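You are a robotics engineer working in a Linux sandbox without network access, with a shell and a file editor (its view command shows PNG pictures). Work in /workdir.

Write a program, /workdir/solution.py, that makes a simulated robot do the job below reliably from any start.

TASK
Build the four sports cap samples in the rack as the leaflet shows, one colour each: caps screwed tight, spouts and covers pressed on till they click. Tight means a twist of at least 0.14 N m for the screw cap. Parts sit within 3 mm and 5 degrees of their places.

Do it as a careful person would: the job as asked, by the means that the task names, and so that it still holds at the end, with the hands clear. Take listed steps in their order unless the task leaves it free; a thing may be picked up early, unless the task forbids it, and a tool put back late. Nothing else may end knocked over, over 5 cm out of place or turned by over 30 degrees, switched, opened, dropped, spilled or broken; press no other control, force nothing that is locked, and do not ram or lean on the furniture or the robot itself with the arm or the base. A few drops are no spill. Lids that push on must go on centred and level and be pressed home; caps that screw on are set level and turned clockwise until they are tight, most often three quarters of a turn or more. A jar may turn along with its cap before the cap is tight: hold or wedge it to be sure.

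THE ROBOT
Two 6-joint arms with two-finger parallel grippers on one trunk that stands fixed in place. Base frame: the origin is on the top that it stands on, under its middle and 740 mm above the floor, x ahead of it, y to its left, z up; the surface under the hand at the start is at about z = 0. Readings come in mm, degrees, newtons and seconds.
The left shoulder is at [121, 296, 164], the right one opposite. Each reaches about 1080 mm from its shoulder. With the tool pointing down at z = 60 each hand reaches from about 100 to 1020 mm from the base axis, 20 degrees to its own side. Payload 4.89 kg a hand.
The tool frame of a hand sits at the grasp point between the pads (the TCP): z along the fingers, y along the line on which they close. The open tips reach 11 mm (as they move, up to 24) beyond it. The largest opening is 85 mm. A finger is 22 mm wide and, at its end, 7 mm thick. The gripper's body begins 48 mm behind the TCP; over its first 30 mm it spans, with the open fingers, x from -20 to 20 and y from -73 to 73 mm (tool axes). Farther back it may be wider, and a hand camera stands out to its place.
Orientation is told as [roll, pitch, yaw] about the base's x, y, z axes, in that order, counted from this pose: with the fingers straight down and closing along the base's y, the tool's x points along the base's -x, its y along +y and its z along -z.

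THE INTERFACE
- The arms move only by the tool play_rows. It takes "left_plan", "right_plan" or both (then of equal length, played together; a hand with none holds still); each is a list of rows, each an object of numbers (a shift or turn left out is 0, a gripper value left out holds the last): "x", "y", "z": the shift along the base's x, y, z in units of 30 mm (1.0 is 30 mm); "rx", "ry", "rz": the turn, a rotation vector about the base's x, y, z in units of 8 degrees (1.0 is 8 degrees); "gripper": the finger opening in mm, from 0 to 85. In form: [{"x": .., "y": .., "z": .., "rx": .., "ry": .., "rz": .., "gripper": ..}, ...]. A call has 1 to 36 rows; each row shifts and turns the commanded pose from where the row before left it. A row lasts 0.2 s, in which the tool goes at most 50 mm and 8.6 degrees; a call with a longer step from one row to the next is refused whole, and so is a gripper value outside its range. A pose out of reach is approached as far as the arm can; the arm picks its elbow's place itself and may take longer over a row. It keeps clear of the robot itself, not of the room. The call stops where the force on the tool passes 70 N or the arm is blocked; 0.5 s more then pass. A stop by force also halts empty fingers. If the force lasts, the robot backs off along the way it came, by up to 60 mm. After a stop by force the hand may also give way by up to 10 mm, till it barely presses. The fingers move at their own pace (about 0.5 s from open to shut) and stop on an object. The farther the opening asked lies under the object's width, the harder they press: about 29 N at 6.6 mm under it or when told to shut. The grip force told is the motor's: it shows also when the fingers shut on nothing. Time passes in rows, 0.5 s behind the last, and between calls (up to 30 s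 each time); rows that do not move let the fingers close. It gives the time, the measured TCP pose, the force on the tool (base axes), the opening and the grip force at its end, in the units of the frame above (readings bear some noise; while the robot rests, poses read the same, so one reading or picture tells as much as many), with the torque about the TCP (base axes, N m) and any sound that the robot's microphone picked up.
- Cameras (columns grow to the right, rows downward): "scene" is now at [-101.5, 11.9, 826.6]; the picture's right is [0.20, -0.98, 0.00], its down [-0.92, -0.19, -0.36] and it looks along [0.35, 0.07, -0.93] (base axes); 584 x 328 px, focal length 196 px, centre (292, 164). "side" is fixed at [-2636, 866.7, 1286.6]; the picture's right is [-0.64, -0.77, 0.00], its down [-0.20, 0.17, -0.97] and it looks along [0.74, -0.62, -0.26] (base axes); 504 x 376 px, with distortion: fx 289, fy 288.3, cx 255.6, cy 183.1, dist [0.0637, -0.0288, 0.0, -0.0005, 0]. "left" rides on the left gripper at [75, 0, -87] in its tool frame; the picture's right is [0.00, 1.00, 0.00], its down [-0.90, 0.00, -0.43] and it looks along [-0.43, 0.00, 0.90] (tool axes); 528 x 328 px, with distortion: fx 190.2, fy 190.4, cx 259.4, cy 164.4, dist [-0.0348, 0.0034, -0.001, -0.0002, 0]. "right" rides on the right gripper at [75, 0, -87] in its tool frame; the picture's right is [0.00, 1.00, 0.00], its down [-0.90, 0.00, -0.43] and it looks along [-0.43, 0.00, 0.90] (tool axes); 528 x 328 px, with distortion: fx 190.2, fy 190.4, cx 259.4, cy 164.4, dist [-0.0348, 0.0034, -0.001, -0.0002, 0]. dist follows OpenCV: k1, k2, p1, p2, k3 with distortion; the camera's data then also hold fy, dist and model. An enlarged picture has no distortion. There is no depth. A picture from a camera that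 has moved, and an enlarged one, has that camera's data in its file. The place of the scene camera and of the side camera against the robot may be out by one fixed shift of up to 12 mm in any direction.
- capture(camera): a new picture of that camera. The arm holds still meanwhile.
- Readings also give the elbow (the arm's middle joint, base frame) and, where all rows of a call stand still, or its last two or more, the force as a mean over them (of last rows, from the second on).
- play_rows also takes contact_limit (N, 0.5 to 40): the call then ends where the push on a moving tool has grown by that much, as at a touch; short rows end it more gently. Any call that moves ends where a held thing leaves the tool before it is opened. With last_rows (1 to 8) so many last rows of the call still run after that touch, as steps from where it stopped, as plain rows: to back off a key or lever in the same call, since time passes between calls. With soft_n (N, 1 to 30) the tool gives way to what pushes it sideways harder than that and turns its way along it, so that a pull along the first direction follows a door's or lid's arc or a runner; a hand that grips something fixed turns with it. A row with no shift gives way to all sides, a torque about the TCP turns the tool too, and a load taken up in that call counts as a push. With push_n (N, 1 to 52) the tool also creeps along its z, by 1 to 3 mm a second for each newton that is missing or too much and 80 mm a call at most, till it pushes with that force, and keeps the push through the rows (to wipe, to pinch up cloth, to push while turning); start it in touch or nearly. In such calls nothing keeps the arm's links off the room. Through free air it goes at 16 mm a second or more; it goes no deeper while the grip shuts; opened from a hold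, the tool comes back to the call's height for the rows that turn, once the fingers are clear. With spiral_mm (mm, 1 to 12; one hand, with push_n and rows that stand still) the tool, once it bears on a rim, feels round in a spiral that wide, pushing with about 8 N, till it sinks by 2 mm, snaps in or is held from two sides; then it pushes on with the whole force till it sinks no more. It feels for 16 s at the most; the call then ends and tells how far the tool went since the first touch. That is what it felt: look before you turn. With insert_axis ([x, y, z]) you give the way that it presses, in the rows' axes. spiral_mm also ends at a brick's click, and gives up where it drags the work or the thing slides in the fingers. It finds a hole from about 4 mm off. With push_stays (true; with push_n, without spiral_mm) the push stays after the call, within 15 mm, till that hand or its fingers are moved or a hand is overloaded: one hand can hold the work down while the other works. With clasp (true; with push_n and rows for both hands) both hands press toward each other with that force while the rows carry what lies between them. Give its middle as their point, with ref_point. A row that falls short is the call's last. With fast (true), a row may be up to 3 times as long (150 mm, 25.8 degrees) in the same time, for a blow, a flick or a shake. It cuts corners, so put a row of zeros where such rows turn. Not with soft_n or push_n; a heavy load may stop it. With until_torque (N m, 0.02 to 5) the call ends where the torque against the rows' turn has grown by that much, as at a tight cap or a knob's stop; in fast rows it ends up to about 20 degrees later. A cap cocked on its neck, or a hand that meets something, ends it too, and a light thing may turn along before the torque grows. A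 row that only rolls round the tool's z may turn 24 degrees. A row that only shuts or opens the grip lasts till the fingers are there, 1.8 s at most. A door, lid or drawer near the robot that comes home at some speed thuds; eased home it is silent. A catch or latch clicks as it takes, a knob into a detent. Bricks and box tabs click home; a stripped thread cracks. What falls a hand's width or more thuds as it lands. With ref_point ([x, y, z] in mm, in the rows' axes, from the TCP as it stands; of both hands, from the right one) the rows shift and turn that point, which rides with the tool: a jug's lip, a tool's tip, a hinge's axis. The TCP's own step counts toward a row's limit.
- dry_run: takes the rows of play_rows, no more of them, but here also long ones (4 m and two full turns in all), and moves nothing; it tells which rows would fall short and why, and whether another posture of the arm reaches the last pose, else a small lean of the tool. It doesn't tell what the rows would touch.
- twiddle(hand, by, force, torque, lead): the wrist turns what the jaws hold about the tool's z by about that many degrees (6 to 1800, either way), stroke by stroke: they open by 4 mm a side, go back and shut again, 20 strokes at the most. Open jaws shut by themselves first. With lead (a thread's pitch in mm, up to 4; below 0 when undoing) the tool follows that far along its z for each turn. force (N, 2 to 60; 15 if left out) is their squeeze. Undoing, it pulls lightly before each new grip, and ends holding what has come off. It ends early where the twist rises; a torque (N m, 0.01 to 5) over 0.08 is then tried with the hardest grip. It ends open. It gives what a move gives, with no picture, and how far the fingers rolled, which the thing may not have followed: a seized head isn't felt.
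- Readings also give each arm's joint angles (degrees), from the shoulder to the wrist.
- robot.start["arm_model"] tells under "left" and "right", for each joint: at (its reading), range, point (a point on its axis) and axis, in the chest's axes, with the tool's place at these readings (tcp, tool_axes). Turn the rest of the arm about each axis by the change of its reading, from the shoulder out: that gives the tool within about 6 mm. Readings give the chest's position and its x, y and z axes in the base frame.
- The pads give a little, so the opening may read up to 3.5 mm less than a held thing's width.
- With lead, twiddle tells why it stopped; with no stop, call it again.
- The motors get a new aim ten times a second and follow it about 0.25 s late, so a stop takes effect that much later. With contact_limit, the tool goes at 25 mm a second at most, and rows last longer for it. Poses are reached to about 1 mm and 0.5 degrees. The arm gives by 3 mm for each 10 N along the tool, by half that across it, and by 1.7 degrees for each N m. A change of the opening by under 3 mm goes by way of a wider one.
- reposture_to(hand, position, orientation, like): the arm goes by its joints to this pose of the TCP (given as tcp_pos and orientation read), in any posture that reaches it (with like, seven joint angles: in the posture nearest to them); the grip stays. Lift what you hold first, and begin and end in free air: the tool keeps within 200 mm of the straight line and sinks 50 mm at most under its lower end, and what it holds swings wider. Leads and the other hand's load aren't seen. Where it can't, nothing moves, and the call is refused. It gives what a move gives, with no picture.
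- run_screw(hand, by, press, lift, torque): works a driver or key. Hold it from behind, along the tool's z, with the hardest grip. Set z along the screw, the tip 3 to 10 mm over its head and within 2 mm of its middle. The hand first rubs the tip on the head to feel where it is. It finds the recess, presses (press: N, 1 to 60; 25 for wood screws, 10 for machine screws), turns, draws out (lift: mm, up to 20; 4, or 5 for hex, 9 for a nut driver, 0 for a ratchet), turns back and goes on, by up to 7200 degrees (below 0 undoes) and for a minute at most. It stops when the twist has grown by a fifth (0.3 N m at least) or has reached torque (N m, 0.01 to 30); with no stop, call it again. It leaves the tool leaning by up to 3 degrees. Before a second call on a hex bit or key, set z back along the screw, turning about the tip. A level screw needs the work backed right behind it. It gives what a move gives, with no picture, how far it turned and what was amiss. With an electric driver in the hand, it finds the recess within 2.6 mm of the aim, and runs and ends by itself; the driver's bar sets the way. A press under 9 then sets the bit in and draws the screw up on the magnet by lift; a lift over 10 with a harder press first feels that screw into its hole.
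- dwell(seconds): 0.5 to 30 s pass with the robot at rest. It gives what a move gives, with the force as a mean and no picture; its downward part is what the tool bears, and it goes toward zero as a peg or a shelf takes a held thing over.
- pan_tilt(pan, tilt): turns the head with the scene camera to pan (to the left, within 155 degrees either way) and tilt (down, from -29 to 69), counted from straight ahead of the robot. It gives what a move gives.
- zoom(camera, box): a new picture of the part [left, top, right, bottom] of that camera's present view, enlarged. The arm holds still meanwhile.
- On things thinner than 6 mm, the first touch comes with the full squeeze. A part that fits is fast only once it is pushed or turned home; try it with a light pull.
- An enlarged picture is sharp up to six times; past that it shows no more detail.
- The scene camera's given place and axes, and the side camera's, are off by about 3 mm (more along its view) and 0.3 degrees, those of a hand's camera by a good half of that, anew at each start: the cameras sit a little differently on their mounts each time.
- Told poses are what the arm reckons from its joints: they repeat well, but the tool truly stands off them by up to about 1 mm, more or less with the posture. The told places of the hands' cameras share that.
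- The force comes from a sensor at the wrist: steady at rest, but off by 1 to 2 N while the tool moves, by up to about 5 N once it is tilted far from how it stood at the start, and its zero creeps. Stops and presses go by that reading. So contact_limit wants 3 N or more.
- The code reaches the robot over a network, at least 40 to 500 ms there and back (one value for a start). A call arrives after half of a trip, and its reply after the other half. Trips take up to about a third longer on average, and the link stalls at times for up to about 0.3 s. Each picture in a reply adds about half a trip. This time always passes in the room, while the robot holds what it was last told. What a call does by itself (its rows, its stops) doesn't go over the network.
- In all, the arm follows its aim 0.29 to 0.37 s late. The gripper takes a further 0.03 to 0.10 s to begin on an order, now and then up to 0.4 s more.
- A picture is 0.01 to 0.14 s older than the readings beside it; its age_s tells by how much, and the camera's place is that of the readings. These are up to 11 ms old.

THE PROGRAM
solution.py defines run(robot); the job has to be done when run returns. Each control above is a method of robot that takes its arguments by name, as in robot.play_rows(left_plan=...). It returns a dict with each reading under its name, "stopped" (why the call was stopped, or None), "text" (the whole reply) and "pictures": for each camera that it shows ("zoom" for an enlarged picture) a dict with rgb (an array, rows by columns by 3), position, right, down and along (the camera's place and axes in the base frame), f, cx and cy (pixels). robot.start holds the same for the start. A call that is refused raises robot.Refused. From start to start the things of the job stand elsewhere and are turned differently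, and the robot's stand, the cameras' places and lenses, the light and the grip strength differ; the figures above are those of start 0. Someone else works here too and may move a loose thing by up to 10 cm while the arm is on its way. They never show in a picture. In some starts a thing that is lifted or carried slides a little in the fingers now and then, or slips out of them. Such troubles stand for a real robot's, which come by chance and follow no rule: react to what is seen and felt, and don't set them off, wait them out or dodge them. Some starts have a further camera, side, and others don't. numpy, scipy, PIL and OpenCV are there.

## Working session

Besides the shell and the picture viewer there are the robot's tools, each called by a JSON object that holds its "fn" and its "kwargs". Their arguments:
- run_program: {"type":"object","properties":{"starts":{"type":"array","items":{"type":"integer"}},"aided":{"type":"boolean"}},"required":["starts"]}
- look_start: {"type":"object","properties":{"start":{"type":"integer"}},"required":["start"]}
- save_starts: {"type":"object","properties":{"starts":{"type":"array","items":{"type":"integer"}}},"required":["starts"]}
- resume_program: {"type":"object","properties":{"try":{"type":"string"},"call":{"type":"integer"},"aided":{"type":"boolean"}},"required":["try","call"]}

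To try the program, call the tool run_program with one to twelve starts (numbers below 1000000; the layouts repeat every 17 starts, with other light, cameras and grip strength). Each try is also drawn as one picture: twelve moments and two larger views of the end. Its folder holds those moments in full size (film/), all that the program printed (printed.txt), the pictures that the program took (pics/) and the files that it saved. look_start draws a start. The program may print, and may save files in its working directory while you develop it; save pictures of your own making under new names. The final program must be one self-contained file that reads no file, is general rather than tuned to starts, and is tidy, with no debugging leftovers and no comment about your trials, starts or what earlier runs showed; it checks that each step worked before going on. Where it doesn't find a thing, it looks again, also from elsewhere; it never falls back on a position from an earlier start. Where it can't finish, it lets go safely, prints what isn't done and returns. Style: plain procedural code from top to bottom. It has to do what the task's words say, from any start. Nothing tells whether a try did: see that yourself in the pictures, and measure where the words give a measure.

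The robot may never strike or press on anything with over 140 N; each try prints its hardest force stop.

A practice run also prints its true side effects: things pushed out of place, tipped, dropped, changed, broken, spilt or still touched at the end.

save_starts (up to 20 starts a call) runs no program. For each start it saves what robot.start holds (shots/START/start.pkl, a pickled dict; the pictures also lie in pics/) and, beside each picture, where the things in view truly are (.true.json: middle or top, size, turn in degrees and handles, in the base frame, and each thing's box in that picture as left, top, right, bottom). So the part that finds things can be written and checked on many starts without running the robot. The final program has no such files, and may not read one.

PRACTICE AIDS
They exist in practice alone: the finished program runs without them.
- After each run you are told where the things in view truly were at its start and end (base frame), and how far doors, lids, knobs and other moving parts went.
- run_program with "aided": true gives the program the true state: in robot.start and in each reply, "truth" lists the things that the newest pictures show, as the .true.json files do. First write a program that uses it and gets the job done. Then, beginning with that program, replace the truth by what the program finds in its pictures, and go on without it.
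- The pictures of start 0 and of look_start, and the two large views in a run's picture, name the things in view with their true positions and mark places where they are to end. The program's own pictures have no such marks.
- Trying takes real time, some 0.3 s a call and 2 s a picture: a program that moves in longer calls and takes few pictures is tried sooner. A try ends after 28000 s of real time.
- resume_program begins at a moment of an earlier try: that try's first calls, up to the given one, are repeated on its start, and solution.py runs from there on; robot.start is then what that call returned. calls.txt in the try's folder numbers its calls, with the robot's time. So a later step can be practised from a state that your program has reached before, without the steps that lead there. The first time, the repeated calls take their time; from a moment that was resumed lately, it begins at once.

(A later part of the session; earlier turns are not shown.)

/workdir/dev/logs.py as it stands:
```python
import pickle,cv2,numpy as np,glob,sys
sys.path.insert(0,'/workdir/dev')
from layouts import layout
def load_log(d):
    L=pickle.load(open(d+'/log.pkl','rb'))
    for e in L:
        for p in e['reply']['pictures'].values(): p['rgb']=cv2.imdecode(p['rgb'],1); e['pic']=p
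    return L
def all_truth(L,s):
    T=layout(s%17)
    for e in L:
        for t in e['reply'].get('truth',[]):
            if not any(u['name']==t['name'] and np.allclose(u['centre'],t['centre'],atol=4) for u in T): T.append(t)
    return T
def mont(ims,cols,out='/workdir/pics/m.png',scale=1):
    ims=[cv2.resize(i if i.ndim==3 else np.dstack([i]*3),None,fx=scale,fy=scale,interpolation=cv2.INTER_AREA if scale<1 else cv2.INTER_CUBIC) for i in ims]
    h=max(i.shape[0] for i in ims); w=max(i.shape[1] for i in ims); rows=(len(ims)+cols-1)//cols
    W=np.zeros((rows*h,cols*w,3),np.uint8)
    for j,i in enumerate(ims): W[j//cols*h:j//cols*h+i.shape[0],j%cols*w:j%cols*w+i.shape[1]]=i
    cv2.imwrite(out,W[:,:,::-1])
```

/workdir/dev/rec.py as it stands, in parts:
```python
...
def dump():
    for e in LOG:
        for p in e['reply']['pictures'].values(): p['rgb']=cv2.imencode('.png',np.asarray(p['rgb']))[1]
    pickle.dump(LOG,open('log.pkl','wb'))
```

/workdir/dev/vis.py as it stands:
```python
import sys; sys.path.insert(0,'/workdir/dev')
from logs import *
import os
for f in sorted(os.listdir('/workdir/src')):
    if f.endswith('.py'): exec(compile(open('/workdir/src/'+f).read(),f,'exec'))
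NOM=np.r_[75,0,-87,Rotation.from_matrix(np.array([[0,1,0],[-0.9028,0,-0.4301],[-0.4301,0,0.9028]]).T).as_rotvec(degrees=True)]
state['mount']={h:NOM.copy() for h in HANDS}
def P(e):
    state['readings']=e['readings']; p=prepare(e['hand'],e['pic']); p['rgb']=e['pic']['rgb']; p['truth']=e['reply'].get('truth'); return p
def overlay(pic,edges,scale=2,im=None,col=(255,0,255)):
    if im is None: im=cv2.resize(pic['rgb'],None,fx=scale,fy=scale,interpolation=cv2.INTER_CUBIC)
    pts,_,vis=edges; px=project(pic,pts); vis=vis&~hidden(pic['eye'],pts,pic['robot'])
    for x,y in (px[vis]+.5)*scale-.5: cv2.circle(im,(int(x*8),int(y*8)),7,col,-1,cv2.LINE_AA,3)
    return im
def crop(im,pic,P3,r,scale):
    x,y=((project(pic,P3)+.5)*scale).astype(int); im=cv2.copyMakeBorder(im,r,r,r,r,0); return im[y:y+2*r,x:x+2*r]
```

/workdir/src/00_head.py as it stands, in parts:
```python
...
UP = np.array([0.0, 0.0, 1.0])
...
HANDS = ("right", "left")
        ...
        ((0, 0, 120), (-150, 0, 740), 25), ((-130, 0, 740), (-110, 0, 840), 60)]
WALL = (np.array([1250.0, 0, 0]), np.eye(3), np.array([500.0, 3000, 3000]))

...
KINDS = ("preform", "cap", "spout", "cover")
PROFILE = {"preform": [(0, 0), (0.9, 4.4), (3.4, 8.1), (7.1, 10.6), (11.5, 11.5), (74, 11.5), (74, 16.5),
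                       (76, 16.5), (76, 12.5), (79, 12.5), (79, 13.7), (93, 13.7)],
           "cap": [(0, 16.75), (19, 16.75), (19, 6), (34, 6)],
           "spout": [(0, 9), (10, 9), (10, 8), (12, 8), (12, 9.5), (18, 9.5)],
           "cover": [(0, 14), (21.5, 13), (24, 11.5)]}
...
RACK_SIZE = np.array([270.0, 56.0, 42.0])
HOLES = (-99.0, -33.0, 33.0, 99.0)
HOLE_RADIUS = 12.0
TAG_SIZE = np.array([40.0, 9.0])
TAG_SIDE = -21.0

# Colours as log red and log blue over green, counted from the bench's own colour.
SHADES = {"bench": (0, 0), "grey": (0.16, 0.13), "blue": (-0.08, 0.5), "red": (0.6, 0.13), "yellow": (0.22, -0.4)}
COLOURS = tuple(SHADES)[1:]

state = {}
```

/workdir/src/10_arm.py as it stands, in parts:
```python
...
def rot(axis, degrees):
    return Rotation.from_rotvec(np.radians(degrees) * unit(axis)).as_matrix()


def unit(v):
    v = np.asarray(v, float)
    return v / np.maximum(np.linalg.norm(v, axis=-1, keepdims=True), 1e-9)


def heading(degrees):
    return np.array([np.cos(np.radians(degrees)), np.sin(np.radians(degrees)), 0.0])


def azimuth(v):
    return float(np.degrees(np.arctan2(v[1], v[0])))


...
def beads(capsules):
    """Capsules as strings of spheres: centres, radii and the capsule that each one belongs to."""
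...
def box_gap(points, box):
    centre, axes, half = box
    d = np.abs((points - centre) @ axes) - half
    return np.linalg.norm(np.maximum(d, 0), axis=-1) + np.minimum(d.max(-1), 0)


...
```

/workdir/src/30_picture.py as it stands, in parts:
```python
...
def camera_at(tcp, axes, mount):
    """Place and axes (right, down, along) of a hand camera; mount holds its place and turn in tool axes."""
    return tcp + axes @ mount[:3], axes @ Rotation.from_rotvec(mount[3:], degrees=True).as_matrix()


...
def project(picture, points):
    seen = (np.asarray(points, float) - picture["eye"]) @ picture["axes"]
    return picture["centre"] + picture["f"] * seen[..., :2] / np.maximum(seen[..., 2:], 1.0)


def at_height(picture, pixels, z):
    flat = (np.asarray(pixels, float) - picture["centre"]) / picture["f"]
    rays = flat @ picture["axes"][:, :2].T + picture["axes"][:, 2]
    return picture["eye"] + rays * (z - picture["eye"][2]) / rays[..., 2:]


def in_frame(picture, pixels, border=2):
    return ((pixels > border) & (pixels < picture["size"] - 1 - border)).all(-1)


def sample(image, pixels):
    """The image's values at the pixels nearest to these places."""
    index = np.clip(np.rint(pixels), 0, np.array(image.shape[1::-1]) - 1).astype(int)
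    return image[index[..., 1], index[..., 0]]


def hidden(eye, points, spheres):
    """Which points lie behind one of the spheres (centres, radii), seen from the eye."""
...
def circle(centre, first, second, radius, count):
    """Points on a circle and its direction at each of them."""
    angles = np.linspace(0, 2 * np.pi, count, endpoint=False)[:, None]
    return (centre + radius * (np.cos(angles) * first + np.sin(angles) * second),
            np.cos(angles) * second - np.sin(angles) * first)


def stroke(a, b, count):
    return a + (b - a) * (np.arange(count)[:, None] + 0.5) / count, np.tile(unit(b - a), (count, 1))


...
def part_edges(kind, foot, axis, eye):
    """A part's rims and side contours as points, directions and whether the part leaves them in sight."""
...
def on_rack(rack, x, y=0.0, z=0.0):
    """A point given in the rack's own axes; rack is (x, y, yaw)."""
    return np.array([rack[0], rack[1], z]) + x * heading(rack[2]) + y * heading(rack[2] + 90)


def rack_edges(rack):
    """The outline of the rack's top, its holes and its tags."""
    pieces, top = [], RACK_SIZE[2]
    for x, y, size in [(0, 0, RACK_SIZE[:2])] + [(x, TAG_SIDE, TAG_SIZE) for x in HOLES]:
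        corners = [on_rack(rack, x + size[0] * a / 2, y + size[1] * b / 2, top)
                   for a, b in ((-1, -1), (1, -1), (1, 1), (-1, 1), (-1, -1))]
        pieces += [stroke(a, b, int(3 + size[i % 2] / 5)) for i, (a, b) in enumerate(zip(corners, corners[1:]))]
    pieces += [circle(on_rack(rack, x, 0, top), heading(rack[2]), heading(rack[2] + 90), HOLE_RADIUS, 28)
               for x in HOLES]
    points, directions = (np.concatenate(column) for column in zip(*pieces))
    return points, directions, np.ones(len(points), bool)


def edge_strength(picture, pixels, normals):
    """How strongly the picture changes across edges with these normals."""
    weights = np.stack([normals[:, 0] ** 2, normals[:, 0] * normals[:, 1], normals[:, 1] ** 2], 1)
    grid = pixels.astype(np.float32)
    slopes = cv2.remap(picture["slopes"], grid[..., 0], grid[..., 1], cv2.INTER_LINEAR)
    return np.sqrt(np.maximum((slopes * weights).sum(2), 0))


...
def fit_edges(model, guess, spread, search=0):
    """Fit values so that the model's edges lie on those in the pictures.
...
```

View /workdir/pics/m.png

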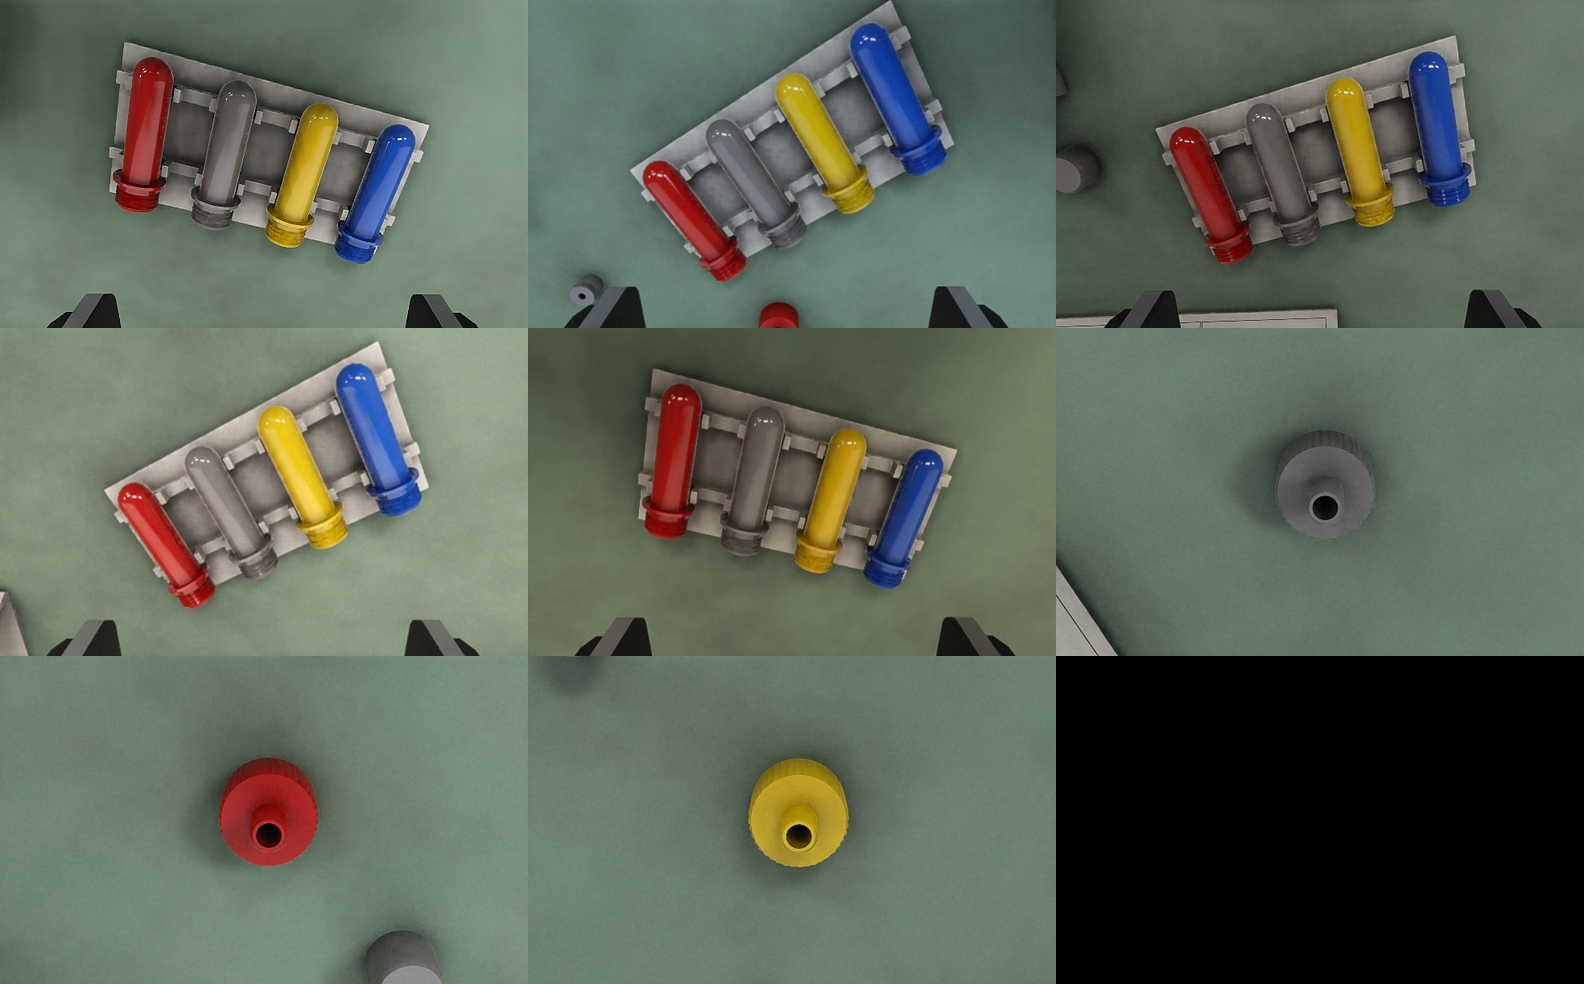

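```bash
cd /workdir && cat > src/40_find.py <<'E'
# ---------------------------------------------------------------- finding things

def length_of(kind):
    return PROFILE[kind][-1][0]


def radius_of(kind):
    return max(radius for _, radius in PROFILE[kind])


def part_capsules(kind, foot, axis):
    """Capsules that enclose a part."""
    if kind == "preform":
        return [(foot + 11.5 * axis, foot + 75 * axis, 11.5), (foot + 75 * axis, foot + 81 * axis, 17.5)]
    return [(foot + 9 * axis, foot + (length_of(kind) - 9) * axis, 1.15 * radius_of(kind) + 1)]


def box_at(place, size, z=0.0):
    """The box of a thing that stands at place (x, y, yaw)."""
    return np.array([place[0], place[1], z + size[2] / 2]), rot(UP, place[2]), np.array(size) / 2


def open_labels(picture):
    """The picture's colour labels, with -1 where it shows the robot or a thing that is known already."""
    width, height = picture["size"]
    coarse = np.stack(np.meshgrid(np.arange(1.5, width, 4), np.arange(1.5, height, 4)), -1)
    points = at_height(picture, coarse.reshape(-1, 2), 0.0)
    known = hidden(picture["eye"], points, picture["robot"])
    known |= ((points - picture["eye"]) @ picture["axes"][:, 2] < 0) | (box_gap(points, BENCH) > 0)
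    if sample_capsules():
        known |= hidden(picture["eye"], points, beads(sample_capsules())[:2])
    for centre, axes, half in state["boxes"].values():
        start, rays = (picture["eye"] - centre) @ axes, (points - picture["eye"]) @ axes + 1e-9
        ends = (np.array([-half - 2, half + 2])[:, None] - start) / rays
        known |= np.maximum(ends.min(0).max(1), 0) < np.minimum(ends.max(0).min(1), 1)
    known = cv2.resize(known.reshape(coarse.shape[:2]).astype(np.uint8), (int(width), int(height)),
                       interpolation=cv2.INTER_NEAREST)
    return np.where(known, -1, picture["label"])


def label_at(picture, labels, points):
    pixels = project(picture, points)
    return np.where(in_frame(picture, pixels, 0), sample(labels, pixels), -1)


def match_patches(pictures, z, patches, count):
    """The places (x, y, yaw) at which a pattern best fits the bench, seen from above at height z.

    Patches are (x, y, half length, half width, weight), with a weight above 0 for a thing, below 0 for bare bench.
    """
    low, high = BENCH[0] - BENCH[2], BENCH[0] + BENCH[2]
    xs, ys = np.arange(low[0], high[0], 4.0), np.arange(low[1], high[1], 4.0)
    cells = np.stack(np.meshgrid(xs, ys, [z], indexing="ij"), -1)[:, :, 0]
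    labels = np.array([label_at(picture, open_labels(picture), cells) for picture in pictures])
    evidence = np.where((labels == 0).any(0), -1, (labels > 0).any(0)).astype(np.float32)
    reach = int(max(np.hypot(abs(p[0]) + p[2], abs(p[1]) + p[3]) for p in patches) / 4) + 1
    offsets = 4.0 * np.stack(np.meshgrid(*[np.arange(-reach, reach + 1)] * 2, indexing="ij"), -1)
    found = []
    for yaw in range(0, 360, 3):
        local = offsets @ rot(UP, yaw)[:2, :2]
        masks = [(np.abs(local - patch[:2]) <= patch[2:4]).all(2) for patch in patches]
        kernel = sum(patch[4] * mask / mask.sum() for patch, mask in zip(patches, masks))
        score = cv2.filter2D(evidence, -1, kernel.astype(np.float32), borderType=cv2.BORDER_CONSTANT)
        i, j = np.unravel_index(np.argmax(score), score.shape)
        found.append((float(score[i, j]), np.array([xs[i], ys[j], yaw])))
    places = []
    for score, place in sorted(found, key=lambda entry: -entry[0]):
        if score > 0.55 * sum(abs(patch[4]) for patch in patches) and len(places) < count and all(
                np.hypot(*(place - old)[:2]) > 40 or abs((place[2] - old[2] + 180) % 360 - 180) > 30 for old in places):
            places.append(place)
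    return places


def island(length, width):
    """The pattern of a block with bare bench around it."""
    x, y = length / 2, width / 2
    return [(0, 0, x, y, 1)] + [patch for side in (-1, 1) for patch in
                                ((0, side * (y + 8), x, 7, -0.3), (side * (x + 8), 0, 7, y, -0.2))]


def find_leaflet(pictures):
    """The leaflet is known by its lower edge, from which it leans back."""
    half = LEAFLET_SIZE[1] / 2
    pattern = [(30, 0, 30, half, 1), (-12, 0, 12, half, -0.5)] + [
        (10, side * (half + 16), 14, 14, -0.3) for side in (-1, 1)]
    for place in match_patches(pictures, 0.0, pattern, 1):
        axes = rot(UP, place[2]) @ rot([0, 1, 0], LEAFLET_LEAN)
        state["boxes"]["leaflet"] = np.r_[place[:2], 0] + axes @ (LEAFLET_SIZE * [0.45, 0, 0.5]), axes, LEAFLET_SIZE / 2


def fit_rack(pictures, guess, spread):
    return fit_edges(lambda rack: [(picture, *rack_edges(rack)) for picture in pictures], guess, spread, 3)


def set_rack(rack):
    state["rack"] = rack
    state["boxes"]["rack"] = box_at(rack, RACK_SIZE)


def colour_at(pictures, points):
    """The label that most of these points have, or None."""
    labels = np.concatenate([label_at(picture, picture["label"], points)[
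        ~hidden(picture["eye"], points, picture["robot"])] for picture in pictures])
    return tuple(SHADES)[np.bincount(labels[labels >= 0]).argmax()] if (labels >= 0).sum() > 3 else None


def find_rack(pictures):
    """Find the rack, and from its tags the hole of each colour."""
    state["boxes"].pop("rack", None)
    fits = [fit_rack(pictures, place, (14, 14, 4))
            for place in match_patches(pictures, RACK_SIZE[2], island(*RACK_SIZE[:2]), 6)]
    for rack, met in sorted(fits, key=lambda fit: -fit[1]):
        tags = [colour_at(pictures, stroke(on_rack(rack, x - 15, TAG_SIDE, RACK_SIZE[2]),
                                           on_rack(rack, x + 15, TAG_SIDE, RACK_SIZE[2]), 9)[0]) for x in HOLES]
        if met > 0.3 and set(tags) == set(COLOURS):
            state["holes"] = dict(zip(tags, HOLES))
            set_rack(rack)
            return True
    return False


def slot_pose(cradle, x):
    """Foot and axis of a preform in the cradle."""
    return on_rack(cradle, x, -length_of("preform") / 2, CRADLE_HEIGHT), heading(cradle[2] + 90)


def fit_cradle(pictures, guess, slots, spread):
    def model(cradle):
        return [(picture, *edges) for picture in pictures for edges in
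                [outline_edges(cradle, CRADLE_SIZE)] +
                [part_edges("preform", *slot_pose(cradle, x), picture["eye"]) for x in slots]]
    return fit_edges(model, guess, spread, 3)


def find_cradle(pictures):
    """Find the cradle and the colour of the preform in each of its slots."""
    fits = [fit_cradle(pictures, place, SLOTS, (12, 12, 5))
            for place in match_patches(pictures, 8.0, island(*CRADLE_SIZE[:2]), 4)]
    for cradle, met in sorted(fits, key=lambda fit: -fit[1]):
        colours = [colour_at(pictures, stroke(foot + 15 * axis, foot + 65 * axis, 9)[0])
                   for foot, axis in (slot_pose(cradle, x) for x in SLOTS)]
        if met > 0.2 and set(colours) == set(COLOURS):
            state["slots"] = dict(zip(colours, SLOTS))
            set_cradle(cradle)
            return True
    return False


def set_cradle(cradle):
    state["cradle"] = cradle
    state["boxes"]["cradle"] = box_at(cradle, CRADLE_SIZE + [6, 8, 38])
    for colour, x in state["slots"].items():
        state["loose"][colour, "preform"] = slot_pose(cradle, x)


def outline_score(views, colour, kind, feet, axis):
    """For each foot: the share of the part's outline that has its colour inside and another one outside."""
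    heights, radii = np.array(PROFILE[kind], float).T
    angles = np.linspace(0, 2 * np.pi, 20, endpoint=False)[:, None]
    hits, seen = np.zeros(len(feet)), np.zeros(len(feet))
    for picture, labels in views:
        near = in_frame(picture, project(picture, feet), -15)
        sight = unit(feet[near] + axis * heights[-1] / 2 - picture["eye"])[:, None]
        across = unit(np.cross(sight, [0.6, 0.8, 0.0]))
        outward = np.cos(angles) * across + np.sin(angles) * np.cross(sight, across)
        lift = (outward @ axis)[..., None]
        corner = np.argmax(heights * lift + radii * np.sqrt(1.0001 - lift ** 2), 2)[..., None]
        rim = feet[near, None] + heights[corner] * axis + radii[corner] * unit(outward - lift * axis)
        for margin in (1.3, 2.8):
            inner, outer = (label_at(picture, labels, rim + side * margin * outward) for side in (-1, 1))
            valid = (inner >= 0) & (outer >= 0)
            hits[near] += (valid & (inner == colour) & (outer != colour)).sum(1)
            seen[near] += valid.sum(1)
    return hits / (seen + 4)


def resting_poses(kind):
    """The ways in which a part can rest on the bench, as the height of its middle and its axis."""
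    if kind == "preform":
        return [(14.3, unit(heading(yaw) + 0.08 * UP)) for yaw in range(0, 360, 4)]
    return [(length_of(kind) / 2, UP)] + [(radius_of(kind), heading(yaw)) for yaw in range(0, 360, 15)]


def find_parts(pictures, colour, kinds):
    """The parts of one colour that the pictures show on the bench, as {kind: (foot, axis)}."""
    index = tuple(SHADES).index(colour)
    views = [(picture, open_labels(picture)) for picture in pictures]
    cores = []
    for picture, labels in views:
        depth = ndimage.distance_transform_edt(ndimage.binary_fill_holes(labels == index))
        size = picture["f"] / picture["eye"][2]
        cores.append(np.argwhere((depth > 5 * size) & (depth < 26 * size)
                                 & (depth > ndimage.maximum_filter(depth, int(8 * size) + 1) - 2.5 * size))[:, ::-1])
    guesses = []
    for kind in kinds:
        for z, axis in resting_poses(kind):
            middles = np.concatenate([at_height(picture, core, z) for picture, core in zip(pictures, cores)])
            middles = np.unique(np.rint(middles / [1.5, 1.5, z]), axis=0) * [1.5, 1.5, z]
            feet = middles - axis * length_of(kind) / 2
            scores = outline_score(views, index, kind, feet, axis) - 0.05 * (axis[2] < 0.5)
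            guesses += [(scores[i], kind, middles[i], feet[i], axis) for i in np.flatnonzero(scores > 0.5)]
    found, taken = {}, []
    for score, kind, middle, foot, axis in sorted(guesses, key=lambda guess: -guess[0]):
        if kind not in found and all(np.linalg.norm((middle - place)[:2]) > reach for place, reach in taken):
            found[kind] = foot, axis, score
            taken.append((middle, max(radius_of(kind), length_of(kind) / 2) + 3))
    return found
E
python3 - <<'E'
import re
p='/workdir/src/30_picture.py'; s=open(p).read()
old=s[s.index('def rack_edges'):s.index('def edge_strength')]
new='''def joined(pieces):
    points, directions = (np.concatenate(column) for column in zip(*pieces))
    return points, directions, np.ones(len(points), bool)


def rectangle(place, x, y, size):
    corners = [on_rack(place, x + size[0] * a / 2, y + size[1] * b / 2, size[2])
               for a, b in ((-1, -1), (1, -1), (1, 1), (-1, 1), (-1, -1))]
    return [stroke(a, b, int(3 + size[i % 2] / 5)) for i, (a, b) in enumerate(zip(corners, corners[1:]))]


def outline_edges(place, size):
    return joined(rectangle(place, 0, 0, size))


def rack_edges(rack):
    """The outline of the rack's top, its holes and its tags."""
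    pieces = rectangle(rack, 0, 0, RACK_SIZE)
    for x in HOLES:
        pieces += rectangle(rack, x, TAG_SIDE, TAG_SIZE)
        pieces.append(circle(on_rack(rack, x, 0, RACK_SIZE[2]), heading(rack[2]), heading(rack[2] + 90), HOLE_RADIUS, 28))
    return joined(pieces)


'''
open(p,'w').write(s.replace(old,new))
p='/workdir/src/00_head.py'; s=open(p).read()
s=s.replace('TAG_SIZE = np.array([40.0, 9.0])','TAG_SIZE = np.array([40.0, 9.0, 42.0])')
s=s.replace('TAG_SIDE = -21.0\n','''TAG_SIDE = -21.0
CRADLE_SIZE = np.array([200.0, 100.0, 4.0])
CRADLE_HEIGHT = 24.0
SLOTS = (-75.0, -25.0, 25.0, 75.0)
LEAFLET_SIZE = np.array([100.0, 420.0, 300.0])
LEAFLET_LEAN = 27
''')
s=s.replace('WALL = (','BENCH = (np.array([330.0, 0, 0]), np.eye(3), np.array([430.0, 640, 10]))\nWALL = (')
open(p,'w').write(s)
E
cat > dev/t_find.py <<'E'
exec(open('/workdir/dev/vis.py').read())
import time
def sample_capsules(): return []
NM={'cap':'screw cap','spout':'spout','cover':'dust cover','preform':'preform'}
for s in map(int,sys.argv[1:]):
    L=load_log(f'/workdir/runs/026_start{s}'); T=all_truth(L,s)
    pics=[P(e) for e in L if e['note']=='survey']
    state.update(boxes={},loose={})
    t=time.time(); find_leaflet(pics); t1=time.time()
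    lf=[x for x in T if x['name']=='leaflet'][0]; c,A,h=state['boxes']['leaflet']; fr=c-A@(LEAFLET_SIZE*[.45,0,.5])
    print('start',s,'leaflet front',fr.round(),round(azimuth(A[:,0])),'true',(np.array(lf['centre'])-96.5*heading(lf['yaw']+90)).round(),lf['yaw']+90,'%.1fs'%(t1-t))
    ok=find_rack(pics); t2=time.time(); rk=[x for x in T if x['name']=='sample rack'][0]
    print('  rack',ok,state['rack'].round(1),rk['centre'],rk['yaw'],state['holes'],'%.1fs'%(t2-t1))
    ok=find_cradle(pics); t3=time.time(); pf=np.mean([x['centre'] for x in T if x['name']=='preform'],0)
    print('  cradle',ok,state['cradle'].round(1),pf,[x['yaw'] for x in T if x['name']=='preform'][0],state['slots'],'%.1fs'%(t3-t2))
    for col in COLOURS:
        t=time.time(); F=find_parts(pics,col,KINDS[1:]); out=''
        for k in KINDS[1:]:
            if k in F:
                d=min(np.linalg.norm(np.array(x['centre'][:2])-F[k][0][:2]) for x in T if x['name']==NM[k])
                out+=f' {k} {F[k][2]:.2f} err {d:.1f} ax {F[k][1][2]:.0f} |'
            else: out+=f' {k} MISSING |'
        print('   ',col,out,'%.1fs'%(time.time()-t))
E
python3 dev/t_find.py 0 2 3 5 6 7 14 16
```

```text
start 0 leaflet front [500.  80.   0.] -3 true [500.  80. 133.] -4.0 0.8s
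  rack True [115.1 184.3 347.4] [118.0, 186.0, 21.0] -13.0 {'grey': -99.0, 'blue': -33.0, 'red': 33.0, 'yellow': 99.0} 1.4s
  cradle True [274.5 372.9 255.5] [276.5 371.5  24. ] -105.0 {'blue': -75.0, 'yellow': -25.0, 'grey': 25.0, 'red': 75.0} 4.4s
    grey  cap 0.58 err 692.8 ax 0 | spout 0.70 err 540.9 ax 0 | cover 0.63 err 182.2 ax 1 | 1.9s
    blue  cap 0.74 err 1.6 ax 1 | spout 0.73 err 1.1 ax 1 | cover 0.66 err 0.5 ax 1 | 0.4s
    red  cap 0.67 err 2.0 ax 1 | spout 0.72 err 2.9 ax 1 | cover 0.58 err 3.5 ax 1 | 0.4s
    yellow  cap 0.73 err 2.5 ax 1 | spout 0.63 err 2.9 ax 1 | cover 0.65 err 1.1 ax 1 | 0.4sTraceback (most recent call last):
  File "/workdir/dev/t_find.py", line 10, in <module>
    lf=[x for x in T if x['name']=='leaflet'][0]; c,A,h=state['boxes']['leaflet']; fr=c-A@(LEAFLET_SIZE*[.45,0,.5])
       ~~~~~~~~~~~~~~~~~~~~~~~~~~~~~~~~~~~~~~^^^
IndexError: list index out of range
```

```bash
cd /workdir && cat > dev/t_lab.py <<'E'
exec(open('/workdir/dev/vis.py').read())
def sample_capsules(): return []
s=int(sys.argv[1])
L=load_log(f'/workdir/runs/026_start{s}'); T=all_truth(L,s)
pics=[P(e) for e in L if e['note']=='survey']
state.update(boxes={},loose={})
find_leaflet(pics); find_rack(pics); find_cradle(pics)
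pal=np.array([[40,110,60],[200,200,200],[0,0,255],[255,0,0],[255,255,0],[0,0,0]],np.uint8)
ims=[]
for p in pics: ims+=[p['rgb'],pal[open_labels(p)]]
mont(ims,4,scale=0.9)
E
python3 dev/t_lab.py 0
```

```text
(no output)
```

View /workdir/pics/m.png

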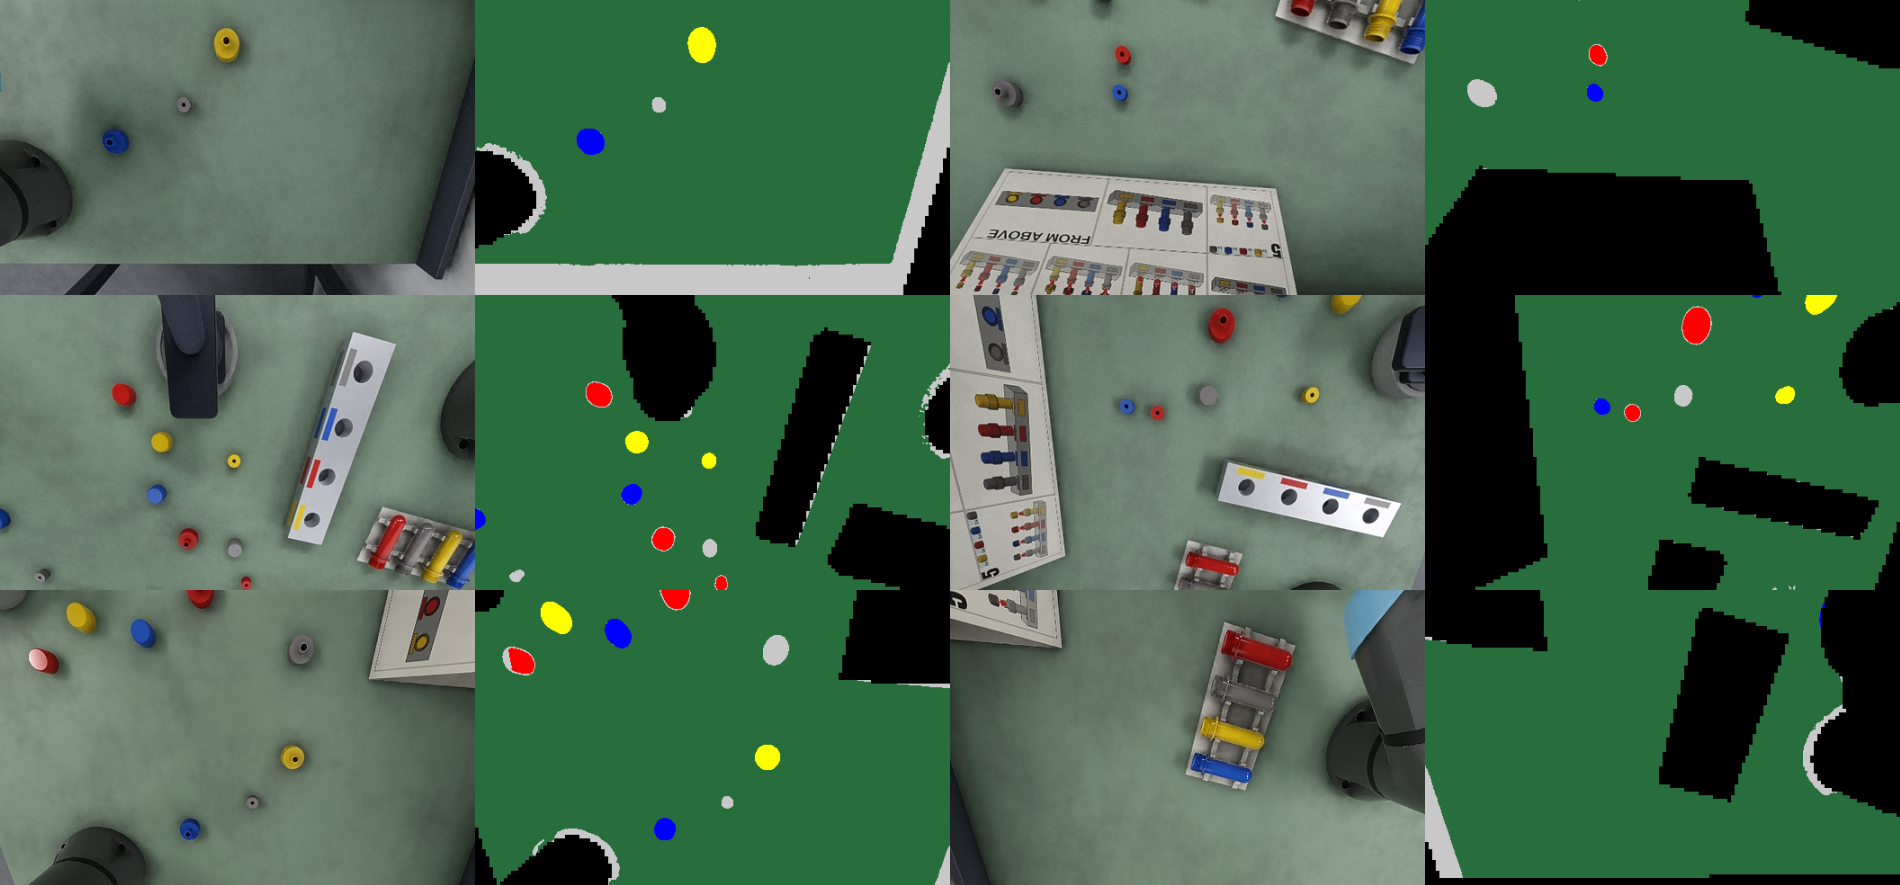

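```bash
cd /workdir && python3 - <<'E'
p='/workdir/src/40_find.py'; s=open(p).read()
old=s[s.index('def outline_score'):]
new='''def outline_score(picture, labels, colour, kind, feet, axis):
    """For each foot: how well the part's outline has its colour inside and the bench outside, from 0 to 1."""
    heights, radii = np.array(PROFILE[kind], float).T
    angles = np.linspace(0, 2 * np.pi, 24, endpoint=False)[:, None]
    sight = unit(feet + axis * heights[-1] / 2 - picture["eye"])[:, None]
    across = unit(np.cross(sight, [0.6, 0.8, 0.0]))
    outward = np.cos(angles) * across + np.sin(angles) * np.cross(sight, across)
    lift = (outward @ axis)[..., None]
    corner = np.argmax(heights * lift + radii * np.sqrt(1.0001 - lift ** 2), 2)[..., None]
    rim = feet[:, None] + heights[corner] * axis + radii[corner] * unit(outward - lift * axis)
    score = np.zeros(len(feet))
    for margin in (0.5 + 0.5 * picture["eye"][2] / picture["f"]) * np.array([1, 2, 3.5]):
        inner, outer = (label_at(picture, labels, rim + side * margin * outward) for side in (-1, 1))
        wrong, right = (inner == 0) | (outer == colour), (inner == colour) & (outer == 0)
        score += np.where(wrong, 0, np.where(right, 1, 0.45)).mean(1) / 3
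    return score


def resting_poses(kind):
    """The ways in which a part can rest on the bench, as the height of its middle and its axis."""
    if kind == "preform":
        return [(14.3, unit(heading(yaw) + 0.08 * UP)) for yaw in range(0, 360, 4)]
    return [(length_of(kind) / 2, UP)] + [(radius_of(kind), heading(yaw)) for yaw in range(0, 360, 15)]


def find_parts(pictures, colour, kinds):
    """The parts of one colour that the pictures show on the bench, as {kind: (foot, axis)}."""
    index, guesses = tuple(SHADES).index(colour), []
    for picture in pictures:
        labels = open_labels(picture)
        scale = picture["f"] / picture["eye"][2]
        depth = ndimage.distance_transform_edt(ndimage.binary_fill_holes(labels == index)) / scale
        core = (depth > 5) & (depth < 26) & (depth > ndimage.maximum_filter(depth, int(8 * scale) + 1) - 3)
        for kind in kinds if core.any() else ():
            for z, axis in resting_poses(kind):
                middles = np.unique(np.rint(at_height(picture, np.argwhere(core)[:, ::-1], z) / [1, 1, z]), axis=0) * [1, 1, z]
                feet = middles - axis * length_of(kind) / 2
                scores = outline_score(picture, labels, index, kind, feet, axis) - 0.06 * (axis[2] < 0.5)
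                guesses += [(scores[i], kind, middles[i], feet[i], axis) for i in np.flatnonzero(scores > 0.55)]
    found, taken = {}, []
    for score, kind, middle, foot, axis in sorted(guesses, key=lambda guess: -guess[0]):
        if kind not in found and all(np.linalg.norm((middle - place)[:2]) > reach for place, reach in taken):
            found[kind] = foot, axis, score
            taken.append((middle, max(radius_of(kind), length_of(kind) / 2) + 6))
    return found
'''
open(p,'w').write(s.replace(old,new))
p='/workdir/dev/t_find.py'; s=open(p).read()
s=s.replace("lf=[x for x in T if x['name']=='leaflet'][0]","lf=([x for x in T if x['name']=='leaflet']+[dict(centre=[0,0,0],yaw=0)])[0]")
open(p,'w').write(s)
E
python3 dev/t_find.py 0 2 3 5 6 7 14 16
```

```text
start 0 leaflet front [500.  80.   0.] -3 true [500.  80. 133.] -4.0 0.7s
  rack True [115.1 184.3 347.4] [118.0, 186.0, 21.0] -13.0 {'grey': -99.0, 'blue': -33.0, 'red': 33.0, 'yellow': 99.0} 1.4s
  cradle True [274.5 372.9 255.5] [276.5 371.5  24. ] -105.0 {'blue': -75.0, 'yellow': -25.0, 'grey': 25.0, 'red': 75.0} 4.4s
    grey  cap 0.69 err 223.9 ax 1 | spout 1.00 err 2.8 ax 1 | cover 0.94 err 186.9 ax 0 | 6.7s
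    blue  cap 0.97 err 2.8 ax 1 | spout 0.96 err 2.2 ax 1 | cover 1.00 err 2.2 ax 1 | 0.7s
    red  cap 0.91 err 2.8 ax 1 | spout 0.87 err 2.2 ax 1 | cover 0.86 err 3.6 ax 1 | 0.8s
    yellow  cap 0.93 err 2.8 ax 1 | spout 0.88 err 11.4 ax 0 | cover 0.93 err 2.8 ax 1 | 0.7s
start 2 leaflet front [476. 124.   0.] -6 true [ -0. -96.   0.] 90 0.7s
  rack True [255.1 126.4 100.1] [255.0, 128.0, 21.0] 100.0 {'grey': -99.0, 'blue': -33.0, 'red': 33.0, 'yellow': 99.0} 1.4s
  cradle True [263.6 428.1 259.2] [264.5 428.   24. ] -101.0 {'blue': -75.0, 'yellow': -25.0, 'grey': 25.0, 'red': 75.0} 3.6s
    grey  cap 0.56 err 69.6 ax 1 | spout 0.93 err 80.7 ax 0 | cover 0.93 err 71.6 ax 1 | 6.5s
    blue  cap 1.00 err 1.0 ax 1 | spout 1.00 err 2.8 ax 1 | cover 1.00 err 2.2 ax 1 | 0.8s
    red  cap 0.92 err 2.0 ax 1 | spout 0.93 err 1.0 ax 1 | cover 0.89 err 2.0 ax 1 | 0.8s
    yellow  cap 1.00 err 2.2 ax 1 | spout 0.92 err 2.2 ax 1 | cover 0.94 err 1.0 ax 1 | 0.9s
start 3 leaflet front [516. 132.   0.] 0 true [516. 133. 133.] 0.0 0.6s
  rack True [359.9 179.7 249.4] [359.0, 180.0, 21.0] -111.0 {'grey': -99.0, 'blue': -33.0, 'red': 33.0, 'yellow': 99.0} 1.5s
  cradle True [244.4 484.6 290.9] [246.75 485.75  24.  ] -69.0 {'blue': -75.0, 'yellow': -25.0, 'grey': 25.0, 'red': 75.0} 3.2s
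    grey  cap 0.67 err 74.6 ax 1 | spout 0.92 err 1.4 ax 1 | cover 0.94 err 221.4 ax 0 | 7.0s
    blue  cap 0.98 err 2.0 ax 1 | spout 1.00 err 2.2 ax 1 | cover 1.00 err 1.4 ax 1 | 0.8s
    red  cap 0.91 err 2.2 ax 1 | spout 0.88 err 1.4 ax 1 | cover 0.90 err 0.0 ax 1 | 0.9s
    yellow  cap 1.00 err 1.4 ax 1 | spout 0.88 err 9.0 ax 0 | cover 0.93 err 1.0 ax 1 | 0.8s
start 5 leaflet front [516. 220.   0.] 6 true [ -0. -96.   0.] 90 0.7s
  rack True [283.9 177.4  83.8] [287.0, 176.0, 21.0] 84.0 {'grey': -99.0, 'blue': -33.0, 'red': 33.0, 'yellow': 99.0} 1.6s
  cradle True [272.5 456.9 280.6] [273.5 455.   24. ] -79.0 {'blue': -75.0, 'yellow': -25.0, 'grey': 25.0, 'red': 75.0} 3.4s
    grey  cap 0.89 err 2.2 ax 1 | spout 0.92 err 2.0 ax 1 | cover 0.94 err 2.2 ax 1 | 6.5s
    blue  cap 0.90 err 2.2 ax 1 | spout 0.90 err 10.4 ax 0 | cover 0.99 err 2.0 ax 1 | 0.7s
    red  cap 0.89 err 1.0 ax 1 | spout 0.89 err 10.6 ax 0 | cover 0.78 err 4.5 ax 1 | 0.8s
    yellow  cap 0.96 err 2.2 ax 1 | spout 0.94 err 9.9 ax 0 | cover 0.90 err 66.8 ax 0 | 0.8s
start 6 leaflet front [ 484. -116.    0.] 6 true [ 483. -115.  133.] 6.0 0.6s
  rack True [412.3 168.3  88. ] [413.0, 169.0, 21.0] 88.0 {'grey': -99.0, 'blue': -33.0, 'red': 33.0, 'yellow': 99.0} 1.4s
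  cradle True [188.7 181.  301.2] [190.5  180.75  24.  ] -59.0 {'blue': -75.0, 'yellow': -25.0, 'grey': 25.0, 'red': 75.0} 3.7s
    grey  cap 0.62 err 167.6 ax 1 | spout 0.94 err 2.0 ax 1 | cover 0.94 err 90.8 ax 0 | 2.6s
    blue  cap 0.98 err 4.1 ax 1 | spout 0.94 err 1.4 ax 1 | cover 0.99 err 2.0 ax 1 | 0.7s
    red  cap 0.96 err 3.2 ax 1 | spout 0.87 err 3.2 ax 1 | cover 0.78 err 1.4 ax 1 | 0.7s
    yellow  cap 0.88 err 2.2 ax 1 | spout 0.93 err 10.2 ax 0 | cover 0.89 err 3.0 ax 1 | 0.5s
start 7 leaflet front [548. 216.   0.] 3 true [549. 216. 133.] 3.0 0.6s
  rack True [243.  205.5   7.3] [243.0, 203.0, 21.0] 7.0 {'grey': -99.0, 'blue': -33.0, 'red': 33.0, 'yellow': 99.0} 1.4s
  cradle True [412.  411.7 287.3] [412.5  411.75  24.  ] -73.0 {'blue': -75.0, 'yellow': -25.0, 'grey': 25.0, 'red': 75.0} 3.6s
    grey  cap 0.94 err 1.0 ax 1 | spout 0.97 err 2.2 ax 1 | cover 0.92 err 3.0 ax 1 | 6.2s
    blue  cap 0.97 err 0.0 ax 1 | spout 0.95 err 3.0 ax 1 | cover 0.96 err 1.0 ax 1 | 0.7s
    red  cap 0.90 err 2.0 ax 1 | spout 0.88 err 9.3 ax 0 | cover 0.82 err 3.2 ax 1 | 0.7s
    yellow  cap 0.86 err 1.0 ax 1 | spout 0.94 err 8.1 ax 0 | cover 0.91 err 7.3 ax 0 | 0.8s
start 14 leaflet front [456.   4.   0.] 3 true [ -0. -96.   0.] 90 0.7s
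  rack True [226.2  63.9 268.6] [227.0, 65.0, 21.0] -91.0 {'grey': -99.0, 'blue': -33.0, 'red': 33.0, 'yellow': 99.0} 1.4s
  cradle True [367.4 412.3 297. ] [367.5 410.5  24. ] -63.0 {'blue': -75.0, 'yellow': -25.0, 'grey': 25.0, 'red': 75.0} 3.8s
    grey  cap 0.90 err 1.4 ax 1 | spout 0.94 err 169.5 ax 0 | cover 0.56 err 306.1 ax 0 | 6.8s
    blue  cap 1.00 err 2.0 ax 1 | spout 0.97 err 2.0 ax 1 | cover 1.00 err 2.2 ax 1 | 1.0s
    red  cap 0.93 err 2.8 ax 1 | spout 0.84 err 3.2 ax 1 | cover 0.89 err 2.2 ax 1 | 0.7s
    yellow  cap 0.86 err 1.4 ax 1 | spout 0.93 err 6.3 ax 0 | cover 0.91 err 10.0 ax 0 | 1.1s
start 16 leaflet front [564. -16.   0.] 3 true [564. -18. 133.] 2.0 0.7s
  rack True [350.5  41.6 180.4] [352.0, 42.0, 21.0] -180.0 {'grey': -99.0, 'blue': -33.0, 'red': 33.0, 'yellow': 99.0} 1.5s
  cradle True [315.4 341.4 256.2] [316.  341.5  24. ] -104.0 {'blue': -75.0, 'yellow': -25.0, 'grey': 25.0, 'red': 75.0} 4.6s
    grey  cap 0.58 err 222.5 ax 1 | spout 0.99 err 2.0 ax 1 | cover 0.93 err 227.7 ax 0 | 3.8s
    blue  cap 0.95 err 0.0 ax 1 | spout 0.99 err 0.0 ax 1 | cover 0.98 err 0.0 ax 1 | 0.7s
    red  cap 0.88 err 1.0 ax 1 | spout 0.93 err 10.2 ax 0 | cover 0.88 err 3.0 ax 1 | 0.7s
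    yellow  cap 1.00 err 1.0 ax 1 | spout 0.91 err 9.0 ax 0 | cover 0.93 err 12.5 ax 0 | 1.0s
```

```bash
cd /workdir && cat >> src/40_find.py <<'E'


def calibrate(hand, pictures):
    """Fit the rack's place and the camera's seat on the hand together, from views at different turns."""
    def model(values):
        seated = [dict(zip(("eye", "axes"), camera_at(*picture["tool"], values[3:]))) for picture in pictures]
        return [({**picture, **seat}, *rack_edges(values[:3])) for picture, seat in zip(pictures, seated)]

    values, met = fit_edges(model, np.r_[state["rack"], state["mount"][hand]], (7, 7, 2, 2, 2, 3, 0.4, 0.4, 0.4), 3)
    if met > 0.6:
        set_rack(values[:3])
        state["mount"][hand] = values[3:]
    return met
E
cat > dev/t_dim.py <<'E'
exec(open('/workdir/dev/vis.py').read())
def sample_capsules(): return []
NM={'screw cap':'cap','spout':'spout','dust cover':'cover'}
ims={k:[] for k in NM.values()}; keep=[]
for s in (0,2,3,5,6,7,14,16):
    L=load_log(f'/workdir/runs/026_start{s}'); T=all_truth(L,s)
    state.update(boxes={},loose={}); state['mount']={h:NOM.copy() for h in HANDS}
    rk=[x for x in T if x['name']=='sample rack'][0]; set_rack(np.array([*rk['centre'][:2],rk['yaw']])+[2,-2,.5])
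    met=calibrate('right',[P(e) for e in L if e['note']=='rack' and e['hand']=='right'])
    print(s,round(met,2),(state['mount']['right']-NOM).round(2))
    for e in L:
        if e['note']=='part':
            p=P(e); c=at_height(p,p['centre'],12.)
            for t in T:
                if t['name'] in NM and in_frame(p,project(p,t['centre']),60):
                    k=NM[t['name']]; g=np.array(t['centre'][:2])
                    v,m=fit_edges(lambda v:[(p,*part_edges(k,np.r_[v,0],UP,p['eye']))],g,(4,4),2)
                    print('   ',k,(v-g).round(1),round(m,2)); keep.append((k,p,v))
                    ims[k].append(crop(overlay(p,part_edges(k,np.r_[v,0],UP,p['eye']),3),p,np.r_[v,12],170 if k=='cap' else 170,3))
mont(ims['cap'][:5]+ims['spout'][:5]+ims['cover'][:5],5)
pickle.dump(keep,open('/tmp/keep.pkl','wb'))
E
python3 dev/t_dim.py
```

```text
0 0.97 [-0.7  -2.11  0.86 -0.23 -0.22  0.09]
    cap [-0.8  0.5] 0.41
    cap [ 0.4 -0.5] 0.48
    cap [0.2 0.1] 0.47
2 0.68 [ 3.59 -1.59 -3.74 -0.76 -0.29  0.17]
    cap [-2.  -1.8] 0.43
    cover [-1.9 -1.6] 0.66
    cap [-1.5 -0.9] 0.44
    cover [-1.9 -0.9] 0.65
    cap [-2.2 -1.2] 0.48
    spout [-1.6 -0.6] 0.67
3 0.93 [ 2.18  0.81 -2.35 -0.11 -0.34 -0.13]
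    cap [-0.5 -0.8] 0.39
    cover [ 0.4 -0.1] 0.8
    cap [-0.2 -0.2] 0.5
    cover [ 0.1 -0.2] 0.67
    spout [-0.2  0.6] 0.42
5 0.95 [-2.14 -0.5   2.46 -0.   -0.18 -0.07]
    cap [-0.7  1. ] 0.46
    cap [-0.1 -0.1] 0.4
    spout [-0.1  0.5] 0.6
    cap [-0.4 -0.1] 0.4
    cap [-0.5  0.2] 0.38
6 1.0 [ 1.1   1.23  0.22 -0.27 -0.35 -0.03]
    cap [-1.4  0.1] 0.5
    cover [-1.1  0.5] 0.82
    spout [-1.  1.] 0.39
7 0.96 [ 0.36 -1.95  1.07 -0.07  0.02  0.09]
    cap [-0.1  0.5] 0.5
    cap [1.1 0.3] 0.4
    spout [1.3 0.3] 0.63
    cap [0.8 0.3] 0.36
    cover [0.9 1. ] 0.92
14 0.94 [ 0.19 -0.12  4.38 -0.21 -0.14 -0.05]
    cap [-1.  -1.2] 0.38
    cap [ 0.5 -0.2] 0.47
    cap [0.1 0. ] 0.42
    spout [0.3 0.6] 0.63
16 0.96 [ 1.37 -1.26  0.14 -0.28 -0.07  0.08]
    cap [-2.3 -0.5] 0.45
    spout [-0.6  0.2] 0.58
    cap [-0.7  0.2] 0.41
    cap [-0.7 -0.6] 0.47
    spout [-0.4 -1. ] 0.55
    cover [-0.2  0.4] 0.68
```

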